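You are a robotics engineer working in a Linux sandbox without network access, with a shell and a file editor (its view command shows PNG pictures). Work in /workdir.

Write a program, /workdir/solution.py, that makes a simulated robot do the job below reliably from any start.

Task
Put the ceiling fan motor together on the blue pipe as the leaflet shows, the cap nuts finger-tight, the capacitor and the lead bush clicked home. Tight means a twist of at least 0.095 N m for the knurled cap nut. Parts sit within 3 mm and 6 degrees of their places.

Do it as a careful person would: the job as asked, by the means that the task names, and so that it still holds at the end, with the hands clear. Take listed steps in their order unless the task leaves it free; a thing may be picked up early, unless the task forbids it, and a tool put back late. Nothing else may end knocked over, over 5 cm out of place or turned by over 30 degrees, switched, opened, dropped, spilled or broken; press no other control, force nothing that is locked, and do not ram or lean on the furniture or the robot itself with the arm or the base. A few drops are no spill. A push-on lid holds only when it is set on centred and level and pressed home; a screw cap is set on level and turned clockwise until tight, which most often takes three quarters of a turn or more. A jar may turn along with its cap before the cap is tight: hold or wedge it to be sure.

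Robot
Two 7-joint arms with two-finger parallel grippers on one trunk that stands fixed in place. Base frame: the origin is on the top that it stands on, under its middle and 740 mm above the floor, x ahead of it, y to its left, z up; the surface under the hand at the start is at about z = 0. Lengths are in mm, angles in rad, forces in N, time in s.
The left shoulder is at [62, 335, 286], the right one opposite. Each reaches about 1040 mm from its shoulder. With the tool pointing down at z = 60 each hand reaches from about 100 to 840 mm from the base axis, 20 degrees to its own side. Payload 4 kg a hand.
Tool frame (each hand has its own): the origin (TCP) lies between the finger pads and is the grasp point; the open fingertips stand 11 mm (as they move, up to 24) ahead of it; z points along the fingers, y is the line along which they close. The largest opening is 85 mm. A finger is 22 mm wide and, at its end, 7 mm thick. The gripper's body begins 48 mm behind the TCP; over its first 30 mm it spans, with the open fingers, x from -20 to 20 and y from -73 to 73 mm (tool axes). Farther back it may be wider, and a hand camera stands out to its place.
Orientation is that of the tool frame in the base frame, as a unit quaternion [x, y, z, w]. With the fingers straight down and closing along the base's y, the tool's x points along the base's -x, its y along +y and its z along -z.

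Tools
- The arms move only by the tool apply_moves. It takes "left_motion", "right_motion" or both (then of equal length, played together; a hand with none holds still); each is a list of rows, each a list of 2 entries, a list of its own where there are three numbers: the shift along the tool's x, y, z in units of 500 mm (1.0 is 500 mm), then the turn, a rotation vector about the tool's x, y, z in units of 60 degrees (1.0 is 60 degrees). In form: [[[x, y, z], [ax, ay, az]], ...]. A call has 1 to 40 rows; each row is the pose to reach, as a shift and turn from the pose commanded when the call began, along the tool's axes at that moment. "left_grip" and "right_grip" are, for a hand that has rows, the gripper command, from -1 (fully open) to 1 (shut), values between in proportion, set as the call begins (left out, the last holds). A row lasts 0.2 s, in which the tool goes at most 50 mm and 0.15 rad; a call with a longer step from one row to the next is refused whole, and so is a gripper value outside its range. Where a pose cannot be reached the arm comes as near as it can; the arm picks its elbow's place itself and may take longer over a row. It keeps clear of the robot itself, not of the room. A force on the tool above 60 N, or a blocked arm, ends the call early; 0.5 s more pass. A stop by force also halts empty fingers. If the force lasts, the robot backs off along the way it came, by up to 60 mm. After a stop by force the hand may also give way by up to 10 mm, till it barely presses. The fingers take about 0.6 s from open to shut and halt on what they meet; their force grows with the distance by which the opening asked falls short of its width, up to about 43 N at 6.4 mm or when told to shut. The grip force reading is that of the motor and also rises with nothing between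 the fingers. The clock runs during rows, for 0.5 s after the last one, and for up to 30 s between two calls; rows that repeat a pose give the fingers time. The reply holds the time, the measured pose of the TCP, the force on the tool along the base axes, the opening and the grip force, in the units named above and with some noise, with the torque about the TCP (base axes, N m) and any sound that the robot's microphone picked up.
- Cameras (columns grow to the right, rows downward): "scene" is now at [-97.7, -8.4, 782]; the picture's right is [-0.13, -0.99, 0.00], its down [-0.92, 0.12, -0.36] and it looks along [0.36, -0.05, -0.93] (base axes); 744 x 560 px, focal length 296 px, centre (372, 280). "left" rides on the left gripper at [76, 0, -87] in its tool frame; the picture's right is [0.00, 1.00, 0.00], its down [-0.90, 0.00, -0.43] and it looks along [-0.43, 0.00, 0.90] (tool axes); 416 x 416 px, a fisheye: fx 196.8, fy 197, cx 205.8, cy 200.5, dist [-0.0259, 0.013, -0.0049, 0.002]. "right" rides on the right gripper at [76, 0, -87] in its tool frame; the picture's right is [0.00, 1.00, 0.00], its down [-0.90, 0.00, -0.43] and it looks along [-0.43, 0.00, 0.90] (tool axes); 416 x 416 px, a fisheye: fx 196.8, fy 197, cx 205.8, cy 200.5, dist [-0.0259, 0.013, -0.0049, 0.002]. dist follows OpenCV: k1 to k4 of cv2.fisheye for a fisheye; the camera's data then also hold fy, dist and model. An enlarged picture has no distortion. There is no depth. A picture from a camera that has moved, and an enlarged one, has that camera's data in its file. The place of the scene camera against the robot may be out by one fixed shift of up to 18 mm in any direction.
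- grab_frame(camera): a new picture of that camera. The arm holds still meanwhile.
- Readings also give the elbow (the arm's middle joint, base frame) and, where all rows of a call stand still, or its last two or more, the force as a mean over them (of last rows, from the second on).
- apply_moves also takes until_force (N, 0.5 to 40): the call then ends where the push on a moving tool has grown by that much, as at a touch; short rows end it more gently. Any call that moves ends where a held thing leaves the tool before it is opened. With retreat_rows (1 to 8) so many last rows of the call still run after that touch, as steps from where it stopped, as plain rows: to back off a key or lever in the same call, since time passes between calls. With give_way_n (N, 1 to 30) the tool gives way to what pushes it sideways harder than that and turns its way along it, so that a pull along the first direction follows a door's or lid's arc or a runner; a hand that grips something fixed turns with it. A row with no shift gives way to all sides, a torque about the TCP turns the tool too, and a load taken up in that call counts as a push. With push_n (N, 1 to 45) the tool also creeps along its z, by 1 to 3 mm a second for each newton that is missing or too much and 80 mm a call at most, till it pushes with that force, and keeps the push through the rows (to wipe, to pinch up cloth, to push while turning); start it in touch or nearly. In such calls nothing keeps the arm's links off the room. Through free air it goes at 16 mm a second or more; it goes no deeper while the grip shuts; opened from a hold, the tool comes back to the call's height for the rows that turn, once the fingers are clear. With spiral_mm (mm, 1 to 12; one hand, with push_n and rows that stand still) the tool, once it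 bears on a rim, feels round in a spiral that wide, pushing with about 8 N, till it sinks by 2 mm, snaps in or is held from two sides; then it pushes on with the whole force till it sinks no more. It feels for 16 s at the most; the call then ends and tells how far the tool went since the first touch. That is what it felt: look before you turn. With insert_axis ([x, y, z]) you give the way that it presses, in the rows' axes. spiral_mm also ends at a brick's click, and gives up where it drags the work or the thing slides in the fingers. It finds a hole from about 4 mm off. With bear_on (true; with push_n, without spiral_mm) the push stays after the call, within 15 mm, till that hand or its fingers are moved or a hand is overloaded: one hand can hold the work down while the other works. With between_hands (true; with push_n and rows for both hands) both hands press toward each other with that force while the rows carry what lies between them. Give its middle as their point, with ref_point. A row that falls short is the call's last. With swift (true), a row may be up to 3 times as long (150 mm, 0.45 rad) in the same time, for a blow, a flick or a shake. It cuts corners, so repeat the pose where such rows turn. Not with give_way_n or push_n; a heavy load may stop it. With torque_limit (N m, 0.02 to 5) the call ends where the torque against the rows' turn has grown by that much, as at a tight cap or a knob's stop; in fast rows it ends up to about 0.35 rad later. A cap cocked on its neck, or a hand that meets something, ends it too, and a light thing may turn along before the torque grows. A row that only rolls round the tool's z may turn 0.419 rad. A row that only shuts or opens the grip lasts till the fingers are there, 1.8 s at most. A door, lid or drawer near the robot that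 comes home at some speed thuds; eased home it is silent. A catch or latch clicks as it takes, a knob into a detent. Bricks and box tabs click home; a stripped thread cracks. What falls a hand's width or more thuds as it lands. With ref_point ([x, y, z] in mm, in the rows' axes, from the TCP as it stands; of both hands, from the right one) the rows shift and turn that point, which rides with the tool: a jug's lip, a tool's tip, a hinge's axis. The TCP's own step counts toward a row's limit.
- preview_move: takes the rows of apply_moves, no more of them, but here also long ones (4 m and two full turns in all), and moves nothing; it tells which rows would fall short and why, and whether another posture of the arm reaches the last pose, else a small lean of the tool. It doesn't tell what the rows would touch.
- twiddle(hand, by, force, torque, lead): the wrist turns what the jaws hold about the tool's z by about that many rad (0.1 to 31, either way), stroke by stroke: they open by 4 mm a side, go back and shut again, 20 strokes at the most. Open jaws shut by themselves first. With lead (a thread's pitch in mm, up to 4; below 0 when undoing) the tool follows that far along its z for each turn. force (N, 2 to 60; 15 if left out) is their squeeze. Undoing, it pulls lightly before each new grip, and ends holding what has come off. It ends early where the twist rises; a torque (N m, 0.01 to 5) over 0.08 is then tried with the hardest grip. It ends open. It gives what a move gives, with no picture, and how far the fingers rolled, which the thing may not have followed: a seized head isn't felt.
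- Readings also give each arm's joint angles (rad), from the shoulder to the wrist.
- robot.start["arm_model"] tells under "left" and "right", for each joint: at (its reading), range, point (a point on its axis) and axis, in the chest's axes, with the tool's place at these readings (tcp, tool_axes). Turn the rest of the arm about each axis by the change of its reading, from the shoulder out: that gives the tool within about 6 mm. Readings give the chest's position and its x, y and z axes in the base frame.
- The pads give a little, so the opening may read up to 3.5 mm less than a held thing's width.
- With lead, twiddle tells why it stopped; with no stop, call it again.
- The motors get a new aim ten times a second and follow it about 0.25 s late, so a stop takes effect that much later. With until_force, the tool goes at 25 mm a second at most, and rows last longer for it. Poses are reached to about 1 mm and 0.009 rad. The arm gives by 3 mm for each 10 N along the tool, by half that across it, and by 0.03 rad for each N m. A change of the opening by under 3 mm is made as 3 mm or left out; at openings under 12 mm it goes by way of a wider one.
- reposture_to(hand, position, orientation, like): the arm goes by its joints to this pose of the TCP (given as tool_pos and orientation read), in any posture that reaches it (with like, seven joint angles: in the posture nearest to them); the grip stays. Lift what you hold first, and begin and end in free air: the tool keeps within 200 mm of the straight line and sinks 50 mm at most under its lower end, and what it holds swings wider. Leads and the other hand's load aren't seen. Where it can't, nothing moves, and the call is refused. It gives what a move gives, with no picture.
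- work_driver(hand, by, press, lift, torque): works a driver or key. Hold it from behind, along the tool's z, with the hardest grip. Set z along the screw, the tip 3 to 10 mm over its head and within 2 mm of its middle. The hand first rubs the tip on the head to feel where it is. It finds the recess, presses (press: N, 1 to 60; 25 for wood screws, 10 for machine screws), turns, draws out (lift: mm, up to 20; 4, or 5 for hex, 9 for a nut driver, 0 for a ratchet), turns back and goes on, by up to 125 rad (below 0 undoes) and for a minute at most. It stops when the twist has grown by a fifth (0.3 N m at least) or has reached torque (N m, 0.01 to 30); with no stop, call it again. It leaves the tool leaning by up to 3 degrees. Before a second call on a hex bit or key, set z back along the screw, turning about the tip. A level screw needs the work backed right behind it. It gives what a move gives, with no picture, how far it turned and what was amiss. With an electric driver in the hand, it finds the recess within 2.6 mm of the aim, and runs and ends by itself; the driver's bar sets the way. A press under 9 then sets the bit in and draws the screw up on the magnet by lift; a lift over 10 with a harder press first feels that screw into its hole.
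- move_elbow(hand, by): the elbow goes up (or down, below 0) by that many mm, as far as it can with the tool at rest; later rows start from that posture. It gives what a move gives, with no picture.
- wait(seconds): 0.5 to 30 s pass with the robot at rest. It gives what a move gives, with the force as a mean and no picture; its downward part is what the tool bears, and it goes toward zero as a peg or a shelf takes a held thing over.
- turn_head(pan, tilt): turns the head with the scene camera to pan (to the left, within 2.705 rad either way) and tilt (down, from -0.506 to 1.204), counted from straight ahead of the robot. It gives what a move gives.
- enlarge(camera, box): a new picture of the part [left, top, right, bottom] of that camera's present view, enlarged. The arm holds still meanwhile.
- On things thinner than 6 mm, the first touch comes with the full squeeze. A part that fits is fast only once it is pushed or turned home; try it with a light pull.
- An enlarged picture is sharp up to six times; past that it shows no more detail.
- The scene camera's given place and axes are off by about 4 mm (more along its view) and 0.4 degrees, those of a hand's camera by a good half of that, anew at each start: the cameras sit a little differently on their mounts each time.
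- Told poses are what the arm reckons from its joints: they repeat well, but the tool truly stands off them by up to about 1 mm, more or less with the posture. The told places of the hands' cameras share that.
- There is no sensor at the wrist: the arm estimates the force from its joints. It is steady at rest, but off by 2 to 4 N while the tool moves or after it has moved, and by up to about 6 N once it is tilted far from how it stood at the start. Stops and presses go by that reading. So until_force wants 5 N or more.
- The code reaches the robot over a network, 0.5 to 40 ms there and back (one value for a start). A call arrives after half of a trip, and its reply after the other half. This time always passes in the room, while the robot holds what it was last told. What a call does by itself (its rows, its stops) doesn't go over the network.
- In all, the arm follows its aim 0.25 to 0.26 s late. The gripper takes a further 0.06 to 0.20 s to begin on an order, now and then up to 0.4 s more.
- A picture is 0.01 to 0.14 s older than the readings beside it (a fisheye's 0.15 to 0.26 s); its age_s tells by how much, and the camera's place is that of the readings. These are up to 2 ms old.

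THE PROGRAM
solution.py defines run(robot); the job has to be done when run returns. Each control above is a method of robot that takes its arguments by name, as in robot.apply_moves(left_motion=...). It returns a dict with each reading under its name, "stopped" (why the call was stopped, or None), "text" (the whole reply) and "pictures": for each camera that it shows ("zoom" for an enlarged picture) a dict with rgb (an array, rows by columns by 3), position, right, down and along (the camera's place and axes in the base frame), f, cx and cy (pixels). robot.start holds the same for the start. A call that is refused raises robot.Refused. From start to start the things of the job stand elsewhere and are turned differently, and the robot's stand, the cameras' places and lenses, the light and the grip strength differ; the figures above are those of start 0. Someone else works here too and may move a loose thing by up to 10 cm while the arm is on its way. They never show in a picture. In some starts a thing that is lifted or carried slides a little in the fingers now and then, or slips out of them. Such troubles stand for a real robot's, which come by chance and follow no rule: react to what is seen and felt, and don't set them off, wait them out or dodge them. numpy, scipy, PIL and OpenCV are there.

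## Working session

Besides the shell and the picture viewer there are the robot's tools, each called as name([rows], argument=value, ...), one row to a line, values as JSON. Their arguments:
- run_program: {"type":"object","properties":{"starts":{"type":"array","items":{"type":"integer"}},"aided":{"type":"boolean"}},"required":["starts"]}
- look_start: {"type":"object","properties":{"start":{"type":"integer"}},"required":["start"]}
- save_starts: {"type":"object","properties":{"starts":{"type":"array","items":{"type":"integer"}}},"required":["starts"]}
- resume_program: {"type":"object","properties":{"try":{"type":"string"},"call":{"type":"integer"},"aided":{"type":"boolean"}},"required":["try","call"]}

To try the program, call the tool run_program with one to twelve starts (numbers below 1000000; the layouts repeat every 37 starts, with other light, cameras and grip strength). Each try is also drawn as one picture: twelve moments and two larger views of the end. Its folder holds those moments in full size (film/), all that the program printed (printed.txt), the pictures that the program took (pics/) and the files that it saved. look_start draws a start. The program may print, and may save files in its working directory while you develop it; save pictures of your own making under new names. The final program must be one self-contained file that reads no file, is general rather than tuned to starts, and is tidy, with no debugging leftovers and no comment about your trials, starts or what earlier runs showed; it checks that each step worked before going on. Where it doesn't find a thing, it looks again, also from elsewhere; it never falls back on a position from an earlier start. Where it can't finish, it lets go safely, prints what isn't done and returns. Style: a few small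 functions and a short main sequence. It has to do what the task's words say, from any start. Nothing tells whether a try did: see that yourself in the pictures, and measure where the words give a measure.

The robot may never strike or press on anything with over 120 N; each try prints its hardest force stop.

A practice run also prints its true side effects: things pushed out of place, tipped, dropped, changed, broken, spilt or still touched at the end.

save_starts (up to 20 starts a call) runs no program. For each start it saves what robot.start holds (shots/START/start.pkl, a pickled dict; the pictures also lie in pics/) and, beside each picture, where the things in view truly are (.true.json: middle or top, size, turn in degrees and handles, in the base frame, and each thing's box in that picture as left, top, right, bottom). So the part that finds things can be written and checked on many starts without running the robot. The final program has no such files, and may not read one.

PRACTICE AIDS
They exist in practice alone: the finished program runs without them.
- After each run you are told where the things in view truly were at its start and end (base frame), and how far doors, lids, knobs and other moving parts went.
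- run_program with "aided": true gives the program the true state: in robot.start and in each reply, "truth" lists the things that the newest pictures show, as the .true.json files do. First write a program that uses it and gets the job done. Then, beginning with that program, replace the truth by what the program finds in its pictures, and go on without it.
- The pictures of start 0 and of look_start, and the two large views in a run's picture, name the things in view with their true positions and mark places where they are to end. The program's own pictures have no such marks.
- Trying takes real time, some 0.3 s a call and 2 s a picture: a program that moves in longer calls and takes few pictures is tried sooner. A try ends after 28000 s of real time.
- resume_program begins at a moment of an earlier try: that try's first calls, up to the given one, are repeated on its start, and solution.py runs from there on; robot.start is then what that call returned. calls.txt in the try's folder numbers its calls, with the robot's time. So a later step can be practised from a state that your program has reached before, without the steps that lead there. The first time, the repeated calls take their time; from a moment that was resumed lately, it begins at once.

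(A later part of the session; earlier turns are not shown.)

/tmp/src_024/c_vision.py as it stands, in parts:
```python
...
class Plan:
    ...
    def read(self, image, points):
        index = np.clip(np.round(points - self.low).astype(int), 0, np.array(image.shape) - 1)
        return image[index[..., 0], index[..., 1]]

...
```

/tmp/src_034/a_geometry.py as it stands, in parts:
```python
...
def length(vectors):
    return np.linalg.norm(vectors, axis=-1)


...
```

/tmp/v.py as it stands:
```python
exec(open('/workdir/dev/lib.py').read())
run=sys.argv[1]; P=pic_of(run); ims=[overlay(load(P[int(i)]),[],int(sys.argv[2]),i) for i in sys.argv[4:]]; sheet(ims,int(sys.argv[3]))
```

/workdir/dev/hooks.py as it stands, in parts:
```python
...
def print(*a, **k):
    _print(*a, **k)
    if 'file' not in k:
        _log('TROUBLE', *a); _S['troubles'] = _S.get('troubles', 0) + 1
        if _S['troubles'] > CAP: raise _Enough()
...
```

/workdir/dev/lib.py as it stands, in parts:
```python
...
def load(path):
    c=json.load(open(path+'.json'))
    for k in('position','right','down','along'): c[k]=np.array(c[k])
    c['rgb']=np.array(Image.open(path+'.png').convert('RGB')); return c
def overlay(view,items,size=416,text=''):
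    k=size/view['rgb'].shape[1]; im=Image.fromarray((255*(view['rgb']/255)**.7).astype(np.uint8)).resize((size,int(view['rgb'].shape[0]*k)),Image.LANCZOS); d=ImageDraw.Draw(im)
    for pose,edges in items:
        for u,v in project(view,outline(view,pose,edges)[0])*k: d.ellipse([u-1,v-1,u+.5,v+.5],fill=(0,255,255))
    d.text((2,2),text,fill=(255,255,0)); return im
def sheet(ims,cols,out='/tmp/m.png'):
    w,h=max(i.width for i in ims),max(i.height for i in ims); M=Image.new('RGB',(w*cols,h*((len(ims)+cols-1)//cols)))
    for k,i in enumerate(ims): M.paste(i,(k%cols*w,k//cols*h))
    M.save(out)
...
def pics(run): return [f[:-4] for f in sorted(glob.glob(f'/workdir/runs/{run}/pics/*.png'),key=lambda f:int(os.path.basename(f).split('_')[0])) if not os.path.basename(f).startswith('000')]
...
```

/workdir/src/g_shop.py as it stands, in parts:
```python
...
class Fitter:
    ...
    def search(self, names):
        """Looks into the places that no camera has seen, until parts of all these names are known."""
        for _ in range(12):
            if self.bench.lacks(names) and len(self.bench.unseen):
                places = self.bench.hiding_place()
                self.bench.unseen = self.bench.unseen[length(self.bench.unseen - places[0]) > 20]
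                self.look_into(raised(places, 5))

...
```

View /tmp/m1.png

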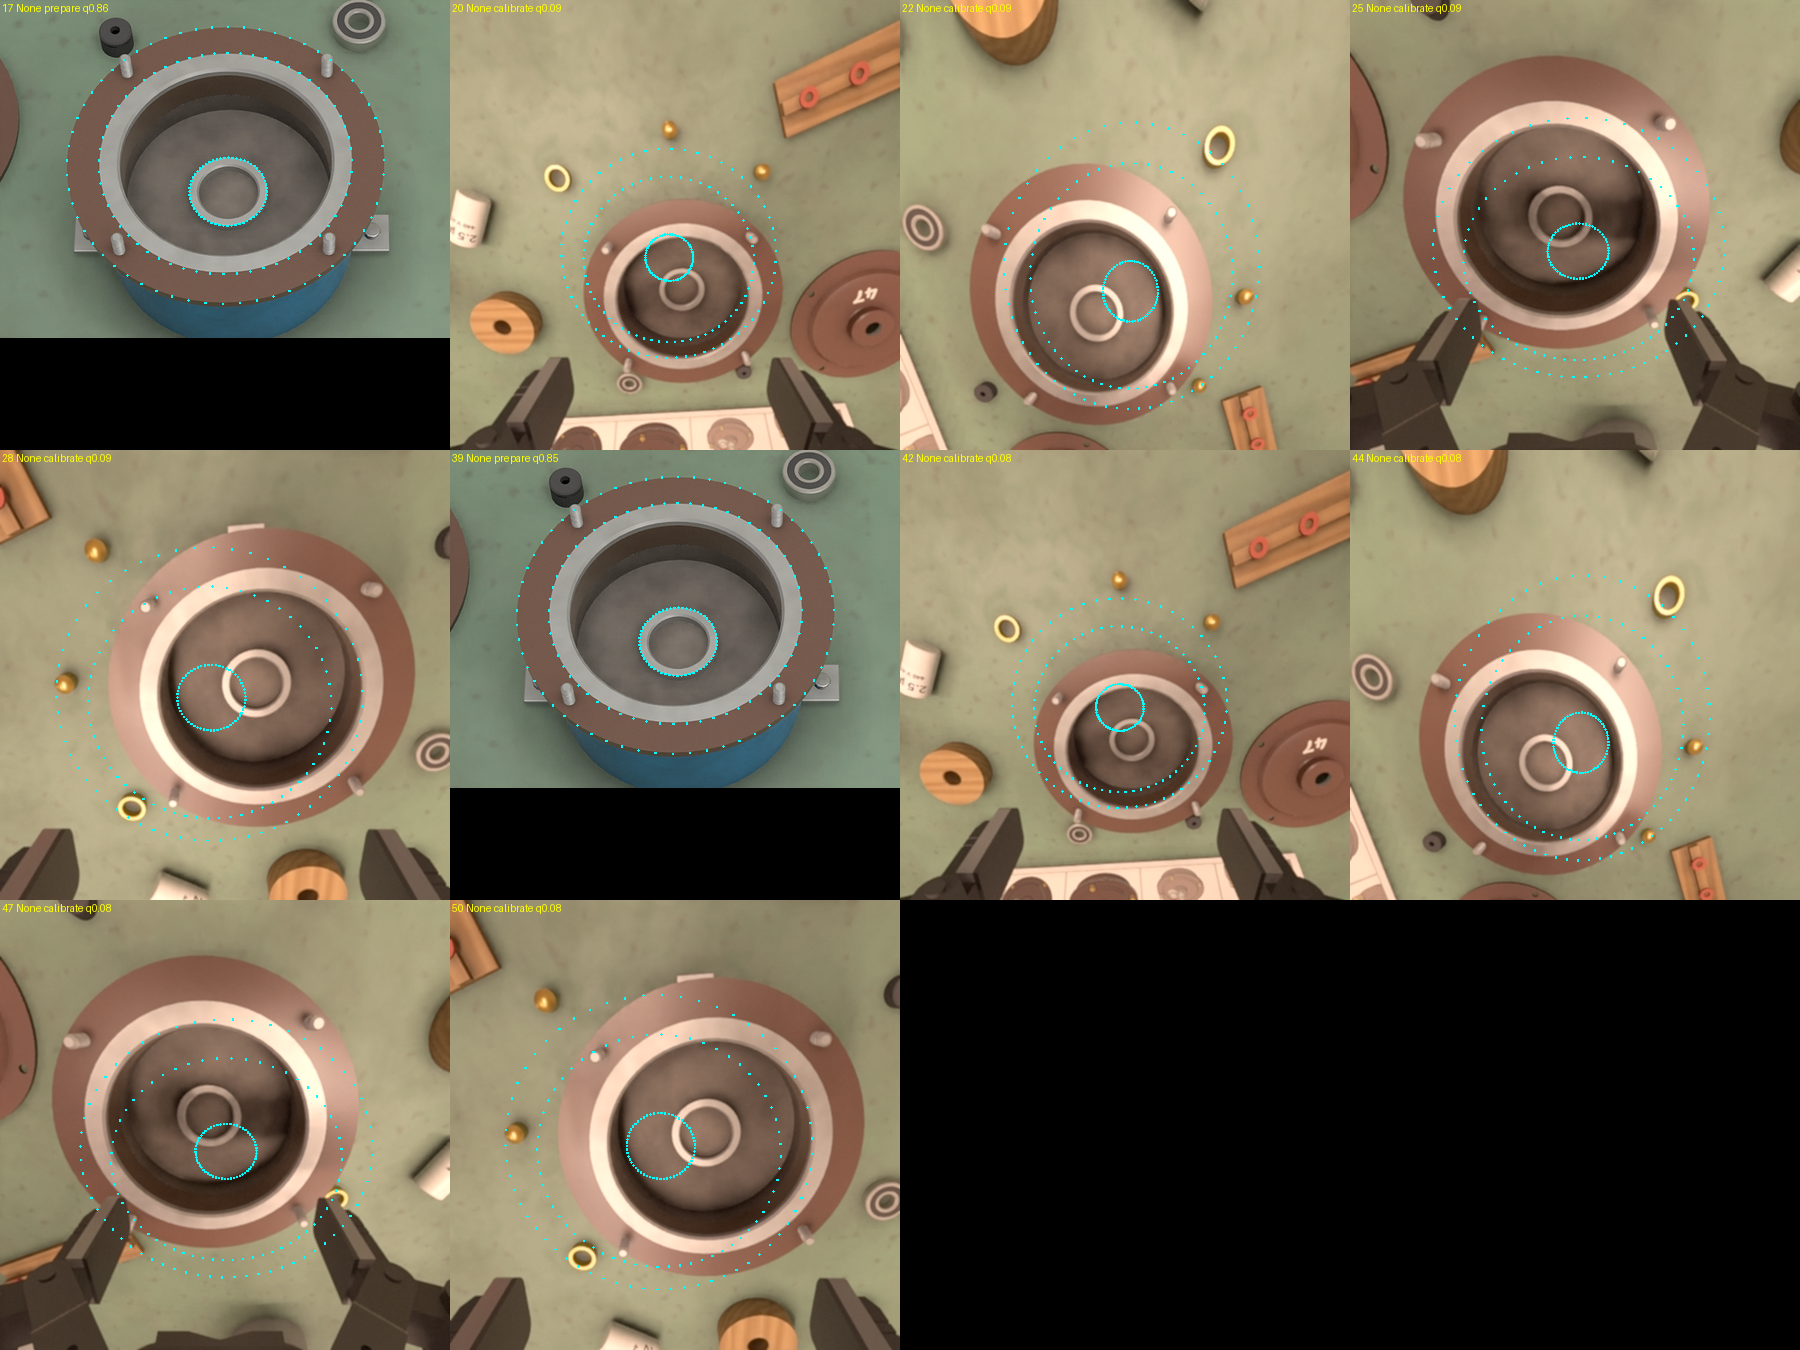

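```bash
cd /workdir; cat > /tmp/wb.py <<'E'
exec(open('/workdir/dev/lib.py').read())
def mode(rgb):
    im=np.log(rgb[::2,::2].astype(np.float32)+4); ok=(rgb[::2,::2].max(-1)<245)&(rgb[::2,::2,1]>50)
    hue=(im[...,::2]-im[...,1:2])[ok]
    H,xs,ys=np.histogram2d(*hue.T,bins=80,range=((-.8,.8),(-1.,.6)))
    H=cv2.GaussianBlur(H,(0,0),1.5); i,j=np.unravel_index(H.argmax(),H.shape)
    m=np.array([xs[i]+.01,ys[j]+.01]); near=length(hue-m)<.08
    return np.median(hue[near],0), near.mean()
rows=[]
for d in sorted(glob.glob('/workdir/runs/03[0-4]_start*'))+sorted(glob.glob('/workdir/runs/02[4-9]_start*')):
    run=os.path.basename(d)
    out=[]
    P=pics(run)
    if len(P)<3: continue
    for cam in 'left','right','scene':
        p=[x for x in P if x.endswith(cam)]
        if p: m,s=mode(load(p[0])['rgb']); out.append('%s %5.2f %5.2f (%.2f)'%(cam,*m,s))
    print(run.ljust(14),' | '.join(out))
E
python3 /tmp/wb.py | head -90; ls runs/034_start33/pics | head -20
```

```text
030_start100   left -0.20 -0.15 (0.54) | right -0.20 -0.13 (0.55) | scene  0.01 -0.03 (0.36)
030_start74    left -0.18 -0.22 (0.44) | right -0.17 -0.23 (0.49) | scene  0.09  0.05 (0.25)
030_start76    left -0.15 -0.25 (0.47) | right -0.12 -0.26 (0.64) | scene  0.02 -0.25 (0.31)
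030_start79    left -0.18 -0.23 (0.51) | right -0.13 -0.25 (0.52) | scene  0.07 -0.17 (0.35)
030_start80    left -0.14 -0.22 (0.57) | right -0.14 -0.23 (0.53) | scene  0.11  0.05 (0.23)
030_start82    left -0.17 -0.23 (0.50) | right -0.19 -0.20 (0.50) | scene -0.02 -0.09 (0.36)
030_start83    left -0.16 -0.20 (0.56) | right -0.16 -0.21 (0.60) | scene -0.01 -0.09 (0.35)
030_start84    left -0.23 -0.16 (0.57) | right -0.22 -0.16 (0.56) | scene -0.02 -0.06 (0.35)
030_start87    left -0.18 -0.24 (0.48) | right -0.17 -0.23 (0.45) | scene -0.01 -0.10 (0.37)
030_start89    left -0.23 -0.15 (0.51) | right -0.19 -0.15 (0.51) | scene -0.17 -0.19 (0.30)
030_start90    left -0.24 -0.19 (0.55) | right -0.23 -0.13 (0.50) | scene -0.06 -0.06 (0.38)
030_start96    left -0.15 -0.23 (0.50) | right -0.13 -0.25 (0.51) | scene -0.01 -0.11 (0.35)
031_start84    left -0.05 -0.03 (0.82) | right -0.22 -0.15 (0.54)
032_start89    left -0.05 -0.03 (0.85) | right -0.19 -0.15 (0.50)
033_start74    left -0.17 -0.21 (0.53) | right -0.01 -0.11 (0.94)
034_start111   left -0.10 -0.26 (0.53) | right -0.12 -0.27 (0.49) | scene  0.08  0.04 (0.25)
034_start118   left -0.18 -0.18 (0.53) | right -0.14 -0.22 (0.56) | scene  0.05 -0.11 (0.33)
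034_start119   left -0.14 -0.26 (0.50) | right -0.11 -0.28 (0.47) | scene  0.05 -0.13 (0.34)
034_start121   left -0.17 -0.22 (0.54) | right -0.14 -0.25 (0.50) | scene  0.03 -0.14 (0.34)
034_start124   left -0.14 -0.24 (0.51) | right -0.14 -0.24 (0.47) | scene  0.01 -0.13 (0.37)
034_start126   left -0.15 -0.22 (0.50) | right -0.20 -0.20 (0.53) | scene  0.02 -0.11 (0.45)
034_start133   left -0.10 -0.27 (0.50) | right -0.13 -0.27 (0.47) | scene  0.02 -0.15 (0.37)
034_start32    left -0.14 -0.26 (0.48) | right -0.10 -0.27 (0.61) | scene -0.10 -0.28 (0.28)
034_start33    left  0.07 -0.35 (0.56) | right -0.03 -0.27 (0.55) | scene -0.17 -0.22 (0.33)
034_start34    left -0.15 -0.20 (0.49) | right -0.18 -0.20 (0.54) | scene -0.15 -0.21 (0.31)
034_start35    left -0.15 -0.20 (0.45) | right -0.15 -0.24 (0.53) | scene -0.17 -0.23 (0.34)
034_start36    left -0.20 -0.21 (0.54) | right -0.19 -0.23 (0.54) | scene  0.01 -0.18 (0.29)
024_start20    left -0.23 -0.12 (0.55) | right -0.22 -0.15 (0.56) | scene  0.07  0.09 (0.25)
024_start21    left -0.15 -0.21 (0.52) | right -0.01 -0.07 (0.42) | scene  0.03 -0.12 (0.41)
024_start22    left -0.17 -0.25 (0.44) | right -0.18 -0.23 (0.51) | scene  0.00 -0.15 (0.36)
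024_start23    left -0.14 -0.16 (0.60) | right -0.14 -0.19 (0.59) | scene  0.01  0.09 (0.27)
024_start24    left -0.17 -0.21 (0.55) | right -0.18 -0.21 (0.58) | scene  0.01 -0.19 (0.32)
024_start25    left -0.17 -0.18 (0.55) | right -0.18 -0.20 (0.54) | scene -0.21 -0.19 (0.26)
024_start26    left -0.15 -0.21 (0.54) | right -0.13 -0.23 (0.55) | scene -0.11 -0.26 (0.30)
024_start27    left -0.23 -0.18 (0.46) | right -0.19 -0.23 (0.58) | scene -0.19 -0.24 (0.29)
024_start28    left -0.13 -0.25 (0.61) | right -0.19 -0.20 (0.58) | scene -0.17 -0.21 (0.28)
024_start29    left -0.19 -0.13 (0.43) | right -0.22 -0.09 (0.51) | scene  0.01 -0.05 (0.35)
024_start30    left -0.13 -0.19 (0.54) | right -0.19 -0.17 (0.55) | scene  0.04 -0.18 (0.33)
024_start31    left -0.22 -0.18 (0.52) | right -0.23 -0.18 (0.52) | scene  0.06  0.05 (0.22)
028_start37    left -0.13 -0.22 (0.56) | right -0.15 -0.21 (0.48) | scene -0.15 -0.23 (0.32)
028_start43    left -0.13 -0.24 (0.49) | right -0.15 -0.23 (0.54) | scene  0.11  0.04 (0.22)
028_start44    left -0.20 -0.19 (0.57) | right -0.18 -0.19 (0.51) | scene -0.01 -0.19 (0.29)
028_start46    left -0.19 -0.19 (0.51) | right -0.17 -0.17 (0.56) | scene -0.01 -0.15 (0.32)
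028_start49    left -0.15 -0.20 (0.55) | right -0.17 -0.22 (0.58) | scene  0.04 -0.21 (0.31)
028_start50    left -0.13 -0.24 (0.43) | right -0.14 -0.25 (0.46) | scene  0.02 -0.13 (0.35)
028_start53    left -0.15 -0.26 (0.57) | right -0.12 -0.29 (0.47) | scene  0.02 -0.17 (0.40)
028_start59    left -0.18 -0.18 (0.49) | right -0.19 -0.14 (0.48) | scene  0.01 -0.07 (0.36)
028_start63    left -0.19 -0.20 (0.56) | right -0.16 -0.24 (0.54) | scene -0.15 -0.23 (0.28)
028_start65    left -0.19 -0.20 (0.60) | right -0.16 -0.22 (0.62) | scene  0.07 -0.12 (0.38)
028_start66    left -0.14 -0.23 (0.42) | right -0.15 -0.23 (0.53) | scene  0.04 -0.12 (0.35)
028_start67    left -0.16 -0.24 (0.53) | right -0.22 -0.21 (0.62) | scene  0.01 -0.11 (0.33)
000_left.json
000_left.png
000_right.json
000_right.png
000_scene.json
000_scene.png
002_left.json
002_left.png
004_right.json
004_right.png
012_scene.json
012_scene.png
013_zoom.json
013_zoom.png
014_zoom.json
014_zoom.png
015_zoom.json
015_zoom.png
016_zoom.json
016_zoom.png
```

```bash
cd /workdir; python3 /tmp/v.py 034_start133 400 4 416 444 500 512 513 516 532 537; cp /tmp/m.png /tmp/m1.png; /tmp/L 034_start124 170 225 150 | grep -v -E 'fit (is_seated|measure)' | cut -c1-170; grep -c . runs/034_start124/log.txt; tail -30 runs/034_start124/printed.txt | cut -c1-200
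```

```text
170 . apply l  [354.9 289.  226.3] F [-0.8 -0.8 -2.8] gap 44.9  
170 put left cover [  0.    1.    0.  284.3]
171 . repos l  [285.  188.2 226.1] F [-1.  -1.1 -3.1] gap 44.9  
172 . apply l  [285.5 188.6 224.5] F [-0.2 -0.3 -3.1] gap 44.9  
174 fit misplacement q 0.48 x -0.32 0.13 -0.01 -0.001 [284.0 95.4 38.0 | tilt 0.0 yaw -90.1] 
174 fit misplacement q 0.48 x -3.08 0.13 -0.01 -0.003 [284.2 95.4 38.0 | tilt 0.0 yaw -90.2] 
174 fit misplacement q 0.49 x -1.72 -2.30 0.00 -0.002 [284.1 95.5 38.0 | tilt 0.0 yaw -90.1] 
174 fit misplacement q 0.49 x 1.02 -2.28 0.00 [283.8 95.6 38.0 | tilt 0.0 yaw -90.0] 
174 fit misplacement q 0.50 x 2.41 0.15 -0.02 0.001 [283.7 95.4 38.0 | tilt 0.0 yaw -90.0] 
174 fit misplacement q 0.48 x 1.08 2.57 -0.03 -0.001 [283.9 95.2 38.0 | tilt 0.0 yaw -90.0] 
174 fit misplacement q 0.48 x -1.69 2.56 -0.02 -0.002 [284.1 95.2 38.0 | tilt 0.0 yaw -90.1] 
175 . apply l  [283.3  90.8 223.8] F [ 0.6  1.7 -4. ] gap 44.9  
176 . apply l  [283.9  91.7 203.3] F [-0.2 -0.9 -3.3] gap 44.9  
177 . apply l {'until_force': 7.0} [284.8  90.9 119.2] F [ 0.7 -1.7 -0.8] gap 44.9 stopped in row 39 (left hand): the force on the tool changed by as 
178 . apply l {'left_grip': -0.34} [285.   90.9 119.2] F [ 1.1 -0.8  1.4] gap 57.6  
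179 . apply l  [284.9  90.9 169.3] F [-0.6 -0.5  1.2] gap 57.6  
180 . apply l  [284.4  91.5 214. ] F [ 1.  -1.1 -0.5] gap 57.6  
180 confirm left cover  
181 seated cover True -1.0 not listed 
181 handle washer
181 look_into [193.2 289.5  21. ] right
182 . repos l  [329.4 330.2 339.6] F [ 0.1 -1.3 -1.1] gap 57.6  
183 . repos l  [549.7 330.2 620.7] F [-1.2 -4.5 -1.9] gap 57.6  
184 . repos r  [ 329.5 -330.2  339.7] F [ 0.8 -1.6  2.1] gap 44.4  
185 . repos r  [222.6 272.  214.1] F [ 0.4 -1.8  1.2] gap 44.4  
186 . apply r {'right_grip': -1.0} [222.9 272.7 214.7] F [-0.1 -1.6 -1.3] gap 85.1  
187 sight right washer [192.9 289.5 15.0 | tilt 0.0 yaw 100.6] tool [193.6 285.5 38.2 | tilt 9.7 yaw 100.6]
188 . repos r  [195.2 275.6 213.3] F [ 0.2 -1.6  0.3] gap 85.1  
190 . apply r {'right_grip': 0.39} [195.2 275.6 213.4] F [ 0.3 -1.3  0.4] gap 26.4  
191 . apply r  [196.  275.1  97.1] F [ 1.7 -0.1  1.7] gap 26.4  
192 fit locate q 0.96 x 0.06 -1.19 0.002 [192.9 288.3 15.0 | tilt 0.0 yaw 100.6] 
193 . apply r  [195.4 275.8  87.9] F [ 0.2 -0.9  1.4] gap 26.4  
194 . apply r {'until_force': 8} [193.6 284.7  37.9] F [-1.9 -1.8  1.9] gap 26.4  
195 . apply r {'right_grip': 1.0} [193.7 284.7  38. ] F [-2.1 -1.7  1.7] gap 14.3  
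196 . apply r  [195.7 274.   98. ] F [-2.  -0.4  1. ] gap 14.3  
197 . apply r  [196.3 274.2 213.6] F [-0.5 -3.2  0.9] gap 14.3  
197 put right washer [ -0.7  -0.7   0.  337.7]
198 . repos r  [356.3  24.1 213.7] F [-0.4 -2.2  0. ] gap 14.3  
199 . apply r  [355.9  23.2 145.8] F [ 0.2 -1.9  1.5] gap 14.3  
201 fit misplacement q 0.67 x -0.07 -0.02 0.00 -0.002 [284.2 95.2 38.0 | tilt 0.0 yaw -90.1] 
202 . apply r  [341.5  38.6 145.8] F [-0.2 -3.6  1.3] gap 14.3  
203 . apply r  [340.1  38.8 125.4] F [ 2.  -2.   1.3] gap 14.3  
204 . apply r {'until_force': 7.0} [341.6  38.8 111.9] F [ 0.2 -3.1  4. ] gap 14.3  
205 . apply r {'right_grip': 0.39} [341.6  38.8 111.7] F [ 0.7 -1.4  2.2] gap 26.0  
206 . apply r  [342.3  38.8 161.5] F [-1.5 -1.1 -1. ] gap 26.0  
207 . apply r  [341.4  38.9 213.8] F [ 0.8 -2.3  0.4] gap 26.0  
207 confirm right washer  
208 seated washer True -1.0 not listed 
208 handle washer
208 look_into [185.7 328.5  21. ] right
209 . repos r  [226.  258.  215.3] F [ 0.2 -2.9  0.6] gap 26.0  
210 . apply r {'right_grip': -1.0} [227.2 257.9 215.3] F [ 0.3 -2.6  0.6] gap 85.1  
211 sight right washer [186.1 328.3 15.0 | tilt 0.0 yaw 100.6] tool [187.0 323.6 39.0 | tilt 20.1 yaw 100.6]
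212 . repos r  [191.  303.8 214.4] F [ 0.4 -1.9 -0.1] gap 85.1  
214 . apply r {'right_grip': 0.39} [191.1 303.7 214. ] F [ 0.2 -1.9  0.2] gap 26.0  
215 . apply r  [190.7 303.5  95.2] F [ 0.1 -0.9  1.1] gap 26.0  
216 fit locate q 0.97 x -0.49 -0.55 0.003 [185.6 327.8 15.0 | tilt 0.0 yaw 100.6] 
217 . apply r  [189.5 306.7  85.7] F [-0.7 -1.8  0.8] gap 26.0  
218 . apply r {'until_force': 8} [186.4 322.7  39.8] F [ 0.  -1.5  1.5] gap 26.0  
219 . apply r {'right_grip': 1.0} [187.1 323.7  41.6] F [ 0.8 -2.4  3.3] gap 0.0  
220 . apply r {'right_grip': 0.39} [186.6 323.1  39.4] F [-0.1 -1.4  0.9] gap 26.0  
221 . apply r  [190.7 303.2  95.6] F [-0.6 -2.8  1.3] gap 26.0  
222 . apply r  [191.3 302.6 212.9] F [-0.4 -3.1  0.4] gap 26.0  
222 TROUBLE washer: the fingers did not get it
222 look_into [185.6 327.8  21. ] right
223 . repos r  [215.4 310.5 215.1] F [-0.7 -0.3  0.8] gap 26.0  
224 . apply r {'right_grip': -1.0} [215.4 310.5 215. ] F [-0.7 -0.3  0.8] gap 85.1  
225 look_into [171.7 406.6  21. ] left
972
washer: the fingers did not get it
washer: it is not to be seen in its place
washer: it slipped out over its place
washer: it is not to be seen in its place
washer: the fingers did not get it
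washer: it is not to be seen in its place
washer: the fingers did not get it
Stopped, since no washer was found where it can be taken. Not fitted: washer, nut, nut, nut, nut, clip, capacitor, bush
```

View /tmp/m1.png

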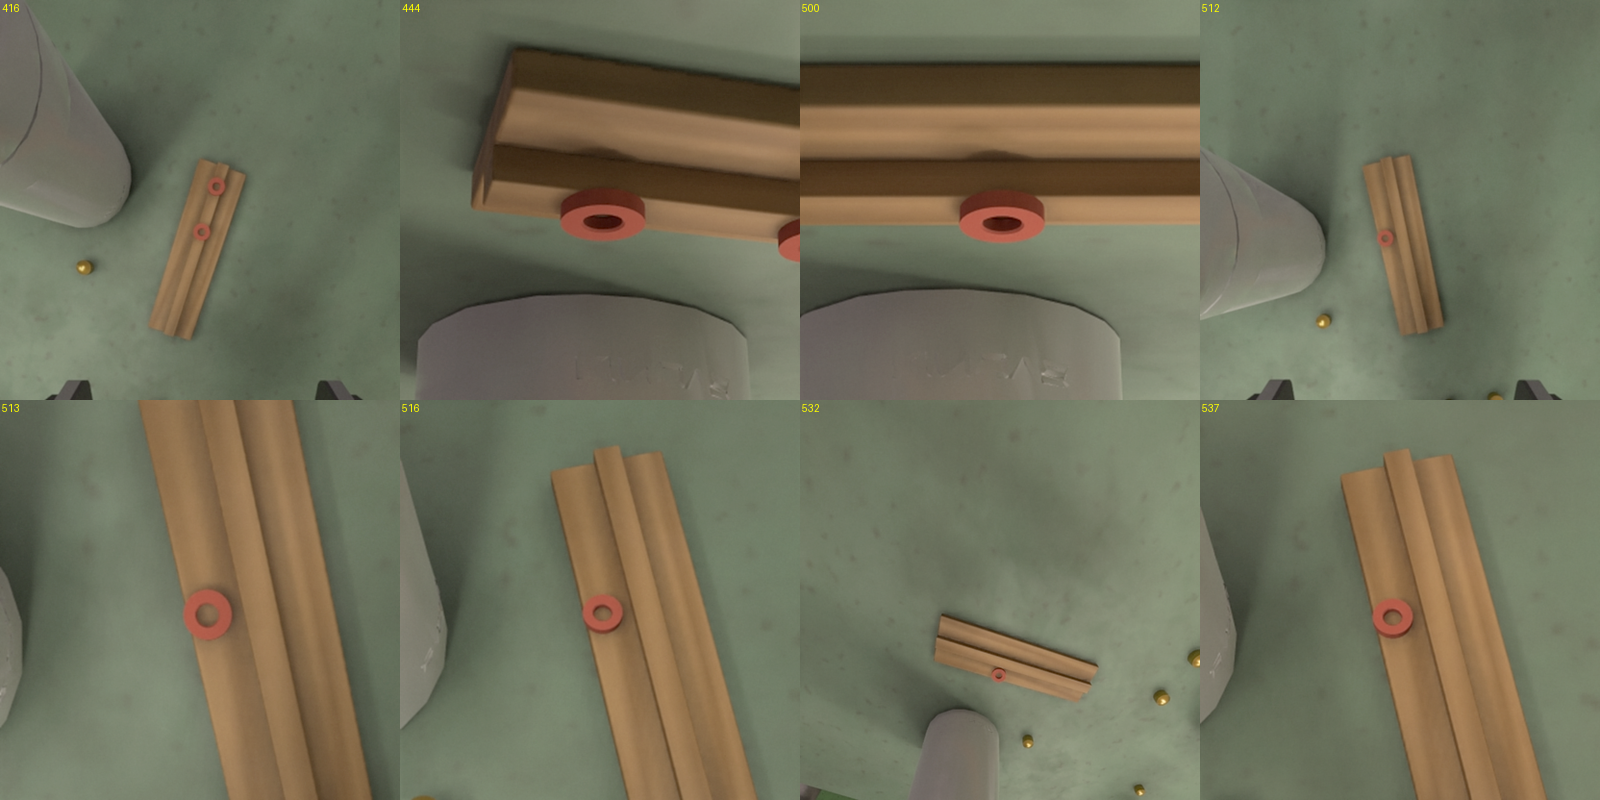

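```bash
cd /workdir; cat > /tmp/wb0.py <<'E'
exec(open('/workdir/dev/lib.py').read())
import itertools
for s in 33,32,34,0:
    d=f'/workdir/shots/{s}/start.pkl'
    if os.path.exists(d): print(s, list(pickle.load(open(d,'rb'))['pictures']))
ims=[]
for run in '034_start33','024_start21','034_start111':
  for n in '002_left','004_right','012_scene':
    ims.append(overlay(load(f'/workdir/runs/{run}/pics/{n}'),[],400,run+n))
P=pics('034_start33')
sheet(ims,3,'/tmp/m2.png')
E
python3 /tmp/wb0.py; ls shots | tr '\n' ' '; python3 /tmp/v.py 034_start124 400 4 211 216 225 232 241 250 258 289; cp /tmp/m.png /tmp/m3.png
```

```text
0 ['scene', 'right', 'left']
0 1 10 11 12 13 14 15 16 17 18 19 2 3 4 5 6 7 8 9 
```

View /tmp/m2.png

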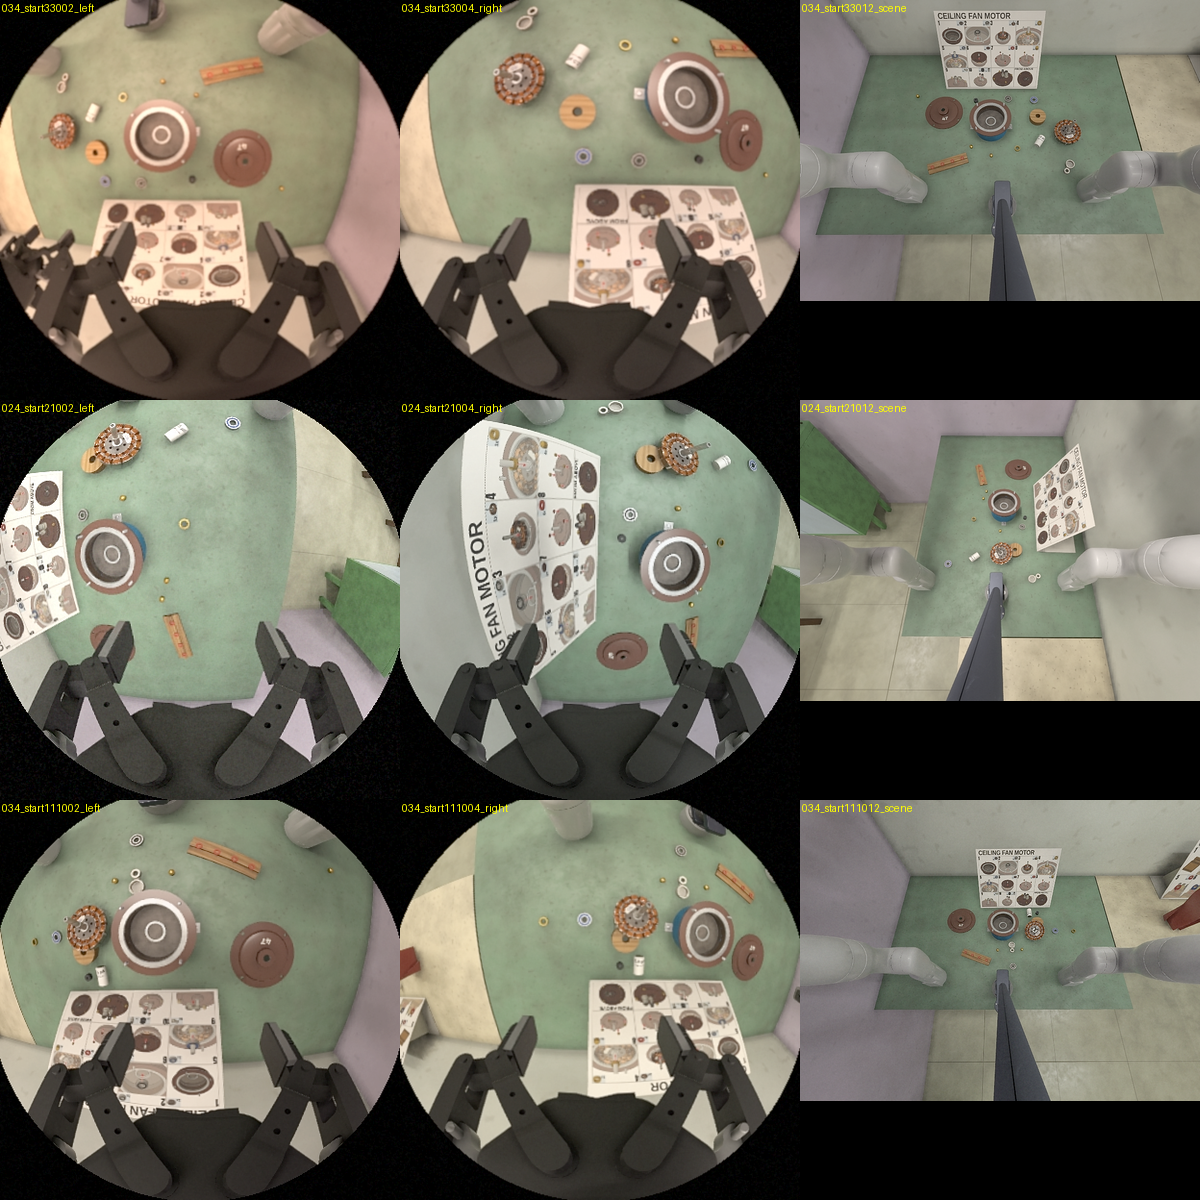

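View /tmp/m3.png

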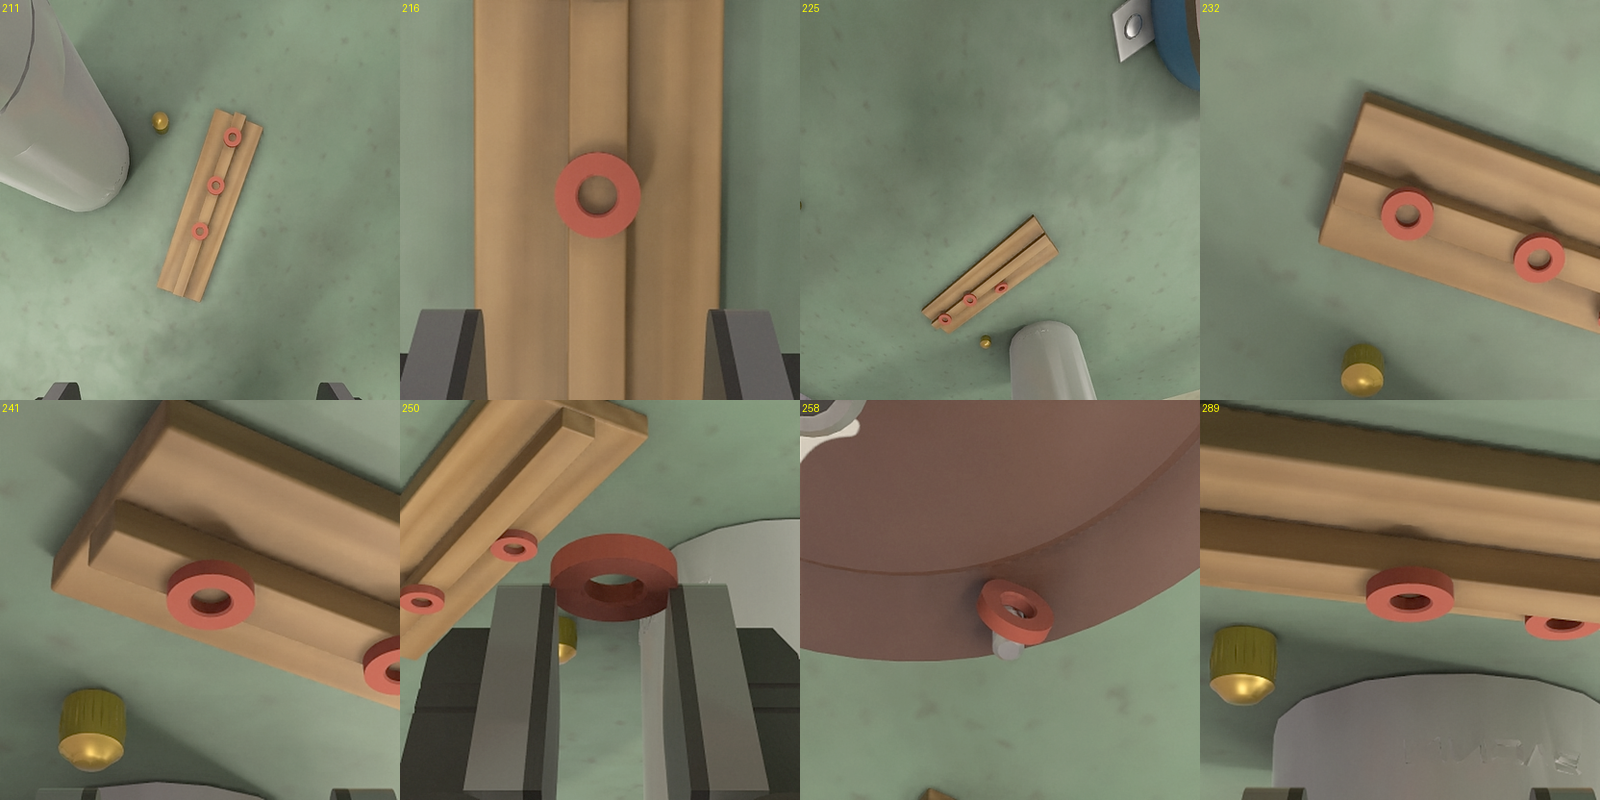

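```bash
cd /workdir; cat > /tmp/ws.py <<'E'
import glob,re,collections,os
S=collections.defaultdict(list)
for d in sorted(glob.glob('/workdir/runs/0[23]*_start*')):
    if not os.path.exists(d+'/log.txt') or int(os.path.basename(d)[:3])<18: continue
    L=open(d+'/log.txt').read().split('\n'); cur=None
    for l in L:
        m=re.search(r'sight (\w+) washer \[(\S+) (\S+) (\S+) \| tilt (\S+) yaw (\S+)\] tool \[(\S+) (\S+) (\S+) \| tilt (\S+) yaw (\S+)\]',l)
        if m:
            z=float(m[4]); dy=(float(m[11])-float(m[6]))%180; ast=z==15 and (dy<5 or dy>175)
            cur=dict(key=('ridge astride' if ast else 'ridge flush' if z==15 else 'ledge' if z==8 else 'table' if z<1 else 'other',round(float(m[10]))),run=os.path.basename(d),res=None,n=l.split()[0]); S[cur['key']].append(cur); continue
        if cur and cur['res'] is None:
            if 'TROUBLE' in l: cur['res']=l.split('TROUBLE')[1].strip()[8:40]
            elif 'seated washer True' in l: cur['res']='ok'
for k in sorted(S):
    c=collections.Counter(x['res'] for x in S[k]); print(k,len(S[k]),dict(c))
    if k[0]!='other' : print('      ',[(x['run'],x['n'],x['res'][:14] if x['res'] else None) for x in S[k] if x['res']!='ok'][:14])
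E
python3 /tmp/ws.py
```

```text
('ledge', 0) 1 {'ok': 1}
       []
('other', 0) 11 {'ok': 3, 'the fingers met something': 6, 'it is not there as expected': 1, 'the fingers did not get it': 1}
('other', 10) 3 {'ok': 2, 'it is not there as expected': 1}
('other', 20) 3 {'ok': 2, 'the fingers did not get it': 1}
('other', 22) 1 {'stopped (left hand): the held th': 1}
('other', 26) 1 {'the fingers met something': 1}
('other', 27) 1 {'the fingers met something': 1}
('other', 28) 2 {'the fingers met something': 1, 'the fingers did not get it': 1}
('other', 30) 2 {'it slipped out': 1, 'it is not there as expected': 1}
('other', 31) 1 {'it is not there as expected': 1}
('other', 32) 1 {'the fingers did not get it': 1}
('other', 36) 2 {'the fingers met something': 2}
('other', 43) 1 {'it is not there as expected': 1}
('other', 62) 1 {'the fingers met something': 1}
('ridge astride', 0) 123 {None: 33, 'it did not go down into its plac': 2, ' fingers did not get it': 1, 'it was felt to go home, but the ': 1, 'pped (left hand): the held thing': 1, ' slipped out': 1, 'the held thing left the tool': 1, 'it slipped out over its place': 1, 'ok': 82}
       [('020_start1', '195', None), ('020_start10', '301', None), ('020_start10', '325', None), ('020_start12', '273', None), ('020_start12', '297', None), ('020_start12', '321', None), ('020_start3', '198', None), ('020_start3', '224', None), ('020_start3', '248', None), ('020_start3', '272', 'it did not go '), ('020_start5', '376', None), ('020_start6', '187', None), ('020_start6', '211', None), ('020_start6', '235', None)]
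('ridge astride', 10) 53 {None: 10, ' fingers did not get it': 1, 'ok': 41, 'the fingers did not get it': 1}
       [('020_start1', '219', None), ('020_start1', '243', None), ('020_start10', '349', None), ('020_start12', '346', None), ('020_start5', '400', None), ('020_start7', '210', None), ('020_start7', '234', None), ('022_start14', '231', None), ('022_start18', '251', None), ('022_start19', '303', ' fingers did n'), ('022_start42', '321', None), ('034_start121', '375', 'the fingers di')]
('ridge astride', 20) 40 {None: 4, 'did not run down tight': 1, 'e arm finds no way there': 1, 'it slipped out over its place': 1, ' fingers did not get it': 1, 'it is not there as expected': 1, 'ok': 26, 'the arm cannot get there': 4, 'the fingers did not get it': 1}
       [('020_start1', '270', None), ('020_start5', '424', None), ('020_start5', '450', 'did not run do'), ('020_start7', '258', 'e arm finds no'), ('022_start14', '255', 'it slipped out'), ('022_start18', '275', ' fingers did n'), ('022_start19', '217', 'it is not ther'), ('022_start42', '345', None), ('022_start42', '371', None), ('024_start22', '418', 'the arm cannot'), ('024_start22', '427', 'the arm cannot'), ('028_start59', '482', 'the arm cannot'), ('028_start59', '492', 'the arm cannot'), ('034_start124', '211', 'the fingers di')]
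('ridge astride', 30) 17 {None: 1, 'the fingers met something': 1, 'the arm cannot get there': 8, 'stopped (left hand): the held th': 1, 'ok': 6}
       [('020_start10', '378', None), ('023_start18', '259', 'the fingers me'), ('024_start22', '468', 'the arm cannot'), ('024_start27', '331', 'stopped (left '), ('028_start50', '235', 'the arm cannot'), ('030_start96', '405', 'the arm cannot'), ('030_start96', '415', 'the arm cannot'), ('034_start133', '416', 'the arm cannot'), ('034_start133', '426', 'the arm cannot'), ('034_start133', '472', 'the arm cannot'), ('034_start133', '482', 'the arm cannot')]
('ridge astride', 43) 24 {'the fingers did not get it': 2, 'ok': 1, 'the arm cannot get there': 20, 'stopped (left hand): the held th': 1}
       [('024_start22', '440', 'the fingers di'), ('024_start22', '527', 'the arm cannot'), ('024_start22', '536', 'the arm cannot'), ('024_start22', '546', 'the arm cannot'), ('024_start22', '558', 'the arm cannot'), ('024_start22', '569', 'the arm cannot'), ('024_start22', '589', 'the arm cannot'), ('024_start22', '599', 'the arm cannot'), ('024_start22', '611', 'the arm cannot'), ('024_start22', '622', 'the arm cannot'), ('024_start22', '631', 'the arm cannot'), ('024_start22', '643', 'the arm cannot'), ('024_start22', '655', 'the arm cannot'), ('024_start22', '666', 'the arm cannot')]
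('ridge flush', 0) 1 {'ok': 1}
       []
('ridge flush', 20) 1 {'ok': 1}
       []
('ridge flush', 30) 2 {'ok': 1, 'it is not to be seen in its plac': 1}
       [('034_start124', '236', 'it is not to b')]
('ridge flush', 43) 4 {'ok': 2, 'it slipped out over its place': 1, 'the fingers did not get it': 1}
       [('034_start124', '284', 'it slipped out'), ('034_start133', '495', 'the fingers di')]
('table', 0) 10 {'the fingers did not get it': 1, 'it is not there as expected': 3, 'was felt to go home, but the pic': 1, 'ok': 5}
       [('020_start3', '306', 'the fingers di'), ('020_start3', '336', 'it is not ther'), ('020_start3', '393', 'it is not ther'), ('020_start3', '449', 'it is not ther'), ('022_start15', '554', 'was felt to go')]
('table', 20) 1 {'it is not to be seen in its plac': 1}
       [('034_start124', '359', 'it is not to b')]
('table', 30) 1 {'stopped (left hand): the held th': 1}
       [('028_start59', '526', 'stopped (left ')]
```

```bash
cd /workdir; for a in "034_start121 375" "022_start19 303" "022_start18 275" "024_start22 440" "034_start121 352"; do set -- $a; echo == $a; /tmp/L $1 $2 $(($2+12)) 150 | grep -E "sight|locate|until_f|grip': 1|TROUB" | head -6; done; grep -h -n "sight.*washer.*tilt 4[23]" runs/024_start22/log.txt | cut -c1-170 | head -8; /tmp/L 024_start22 500 560 260 | grep -E "previ|sight"| head; grep -h "previ.*short" runs/03*/log.txt runs/028*/log.txt | cut -c1-330 | head -5
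```

```text
== 034_start121 375
375 sight right washer [324.5 294.3 15.0 | tilt 0.0 yaw 86.6] tool [324.2 290.2 38.2 | tilt 9.7 yaw 86.6]
380 fit locate q 0.99 x -0.82 0.05 0.002 [323.6 294.3 15.0 | tilt 0.0 yaw 86.6] 
382 . apply r {'until_force': 8} [323.6 290.6  37.9] F [-1.8 -2.7  0.8] gap 25.6  
383 . apply r {'right_grip': 1.0} [323.4 290.3  39.4] F [-1.6 -2.7  3.1] gap 0.0  
386 TROUBLE washer: the fingers did not get it
== 022_start19 303
303 sight right washer [318.7 83.9 15.0 | tilt 0.0 yaw 106.4] tool [317.6 87.8 38.2 | tilt 9.7 yaw 106.4]
308 fit locate q 0.86 x -0.35 -0.47 0.004 [319.3 83.7 15.0 | tilt 0.0 yaw 106.4] TRUTH fibre washer [318.0, 84.0, 17.0] foot 15.0 tilt 0 yaw -74.0
310 . apply r {'until_force': 8} [317.4  87.1  38. ] F [-2.6 -0.5  1.8] gap 26.4  
311 . apply r {'right_grip': 1.0} [317.4  87.2  38. ] F [-2.6 -0.5  1.9] gap 14.5  
== 022_start18 275
275 sight right washer [251.0 394.2 15.0 | tilt 0.0 yaw 78.6] tool [250.0 389.5 39.0 | tilt 20.1 yaw 78.6]
280 fit locate q 1.00 x -0.23 1.00 0.002 [250.0 394.2 15.0 | tilt 0.0 yaw 78.6] TRUTH fibre washer [250.0, 395.0, 17.0] foot 15.0 tilt 0 yaw -101.0
282 . apply r {'until_force': 8} [249.1 389.1  38.4] F [-3.6  1.9 -1.7] gap 26.0  
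283 . apply r {'right_grip': 1.0} [249.2 389.2  38.9] F [-4.2  1.3 -2.1] gap 14.3  
== 024_start22 440
440 sight left washer [181.4 341.5 15.0 | tilt 0.0 yaw 101.6] tool [183.6 330.6 37.7 | tilt 43.0 yaw -78.4]
445 fit locate q 0.70 x 0.43 -1.33 -0.006 [181.8 340.2 15.0 | tilt 0.0 yaw 101.6] TRUTH fibre washer [181.0, 341.0, 17.0] foot 15.0 tilt 0 yaw -78.0
445 fit locate q 0.70 x -4.05 -1.34 -0.001 [181.8 340.2 15.0 | tilt 0.0 yaw 101.6] TRUTH fibre washer [181.0, 341.0, 17.0] foot 15.0 tilt 0 yaw -78.0
445 fit locate q 0.07 x 0.08 4.11 0.022 [183.7 349.5 15.0 | tilt 0.0 yaw 101.6] TRUTH fibre washer [181.0, 341.0, 17.0] foot 15.0 tilt 0 yaw -78.0
445 fit locate q 0.72 x 2.66 -5.15 -0.028 [181.8 340.2 15.0 | tilt 0.0 yaw 101.6] TRUTH fibre washer [181.0, 341.0, 17.0] foot 15.0 tilt 0 yaw -78.0
445 fit locate q 0.72 x 4.91 -1.32 -0.011 [181.8 340.2 15.0 | tilt 0.0 yaw 101.6] TRUTH fibre washer [181.0, 341.0, 17.0] foot 15.0 tilt 0 yaw -78.0
== 034_start121 352
356 fit locate q 0.91 x 0.31 0.29 0.001 [318.4 215.2 15.0 | tilt 0.0 yaw 86.2] 
358 . apply r {'until_force': 8} [318.4 215.3  36.8] F [-0.4 -1.4  0.2] gap 26.6  
359 . apply r {'right_grip': 1.0} [318.4 215.4  36.6] F [-0.4 -1.4  0.2] gap 14.4  
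685: 440    904 sight left washer [181.4 341.5 15.0 | tilt 0.0 yaw 101.6] tool [183.6 330.6 37.7 | tilt 43.0 yaw -78.4]
765: 489   1006 sight left washer [180.4 350.8 15.0 | tilt 0.0 yaw 101.5] tool [182.6 339.9 37.7 | tilt 43.0 yaw -78.5]
830: 527   1095 sight right washer [174.8 382.0 15.0 | tilt 0.0 yaw 101.7] tool [177.1 371.1 37.7 | tilt 43.0 yaw 101.7]
844: 536   1115 sight right washer [174.9 382.0 15.0 | tilt 0.0 yaw 101.6] tool [177.1 371.1 37.7 | tilt 43.0 yaw -78.4]
859: 546   1148 sight right washer [174.8 381.8 15.0 | tilt 0.0 yaw 101.6] tool [177.0 370.9 37.7 | tilt 43.0 yaw 101.6]
876: 558   1186 sight right washer [175.0 381.9 15.0 | tilt 0.0 yaw 101.6] tool [177.2 371.0 37.7 | tilt 43.0 yaw -78.4]
892: 569   1230 sight right washer [174.9 381.6 15.0 | tilt 0.0 yaw 101.8] tool [177.2 370.8 37.7 | tilt 43.0 yaw 101.8]
920: 589   1279 sight right washer [173.6 382.5 15.0 | tilt 0.0 yaw 101.5] tool [175.8 371.6 37.7 | tilt 43.0 yaw -78.5]
527 sight right washer [174.8 382.0 15.0 | tilt 0.0 yaw 101.7] tool [177.1 371.1 37.7 | tilt 43.0 yaw 101.7]
529 . previ  right hand would fall short: row 2 (row 2: the arm would meet the robot's body; short by 41.0 mm and 0.0 rad; no clear posture reaches the last pose f
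536 sight right washer [174.9 382.0 15.0 | tilt 0.0 yaw 101.6] tool [177.1 371.1 37.7 | tilt 43.0 yaw -78.4]
539 . previ  right hand would fall short: row 2 (row 2: the arm would meet the robot's body; short by 44.0 mm and 0.0 rad; no clear posture reaches the last pose f
546 sight right washer [174.8 381.8 15.0 | tilt 0.0 yaw 101.6] tool [177.0 370.9 37.7 | tilt 43.0 yaw 101.6]
549 . previ  right hand would fall short: row 2 (row 2: the arm would meet the robot's body; short by 44.0 mm and 0.0 rad; no clear posture reaches the last pose f
558 sight right washer [175.0 381.9 15.0 | tilt 0.0 yaw 101.6] tool [177.2 371.0 37.7 | tilt 43.0 yaw -78.4]
560 . previ  right hand would fall short: row 2 (row 2: the arm would meet the robot's body; short by 44.0 mm and 0.0 rad; no clear posture reaches the last pose f
 407    769     . previ  right hand would fall short: row 2 (row 2: the arm would meet the robot's body; short by 11.0 mm and 0.0 rad; no clear posture reaches the last pose f
 417    804     . previ  right hand would fall short: row 2 (row 2: the arm would meet the robot's body; short by 11.0 mm and 0.0 rad; no clear posture reaches the last pose f
 418    843     . previ  right hand would fall short: row 2 (row 2: the arm would meet the robot's body; short by 6.0 mm and 0.0 rad; no clear posture reaches the last pose fr
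 428    878     . previ  right hand would fall short: row 2 (row 2: the arm would meet the robot's body; short by 7.0 mm and 0.0 rad; no clear posture reaches the last pose fr
 474    975     . previ  right hand would fall short: row 2 (row 2: the arm would meet the robot's body; short by 12.0 mm and 0.0 rad; no clear posture reaches the last pose f
```

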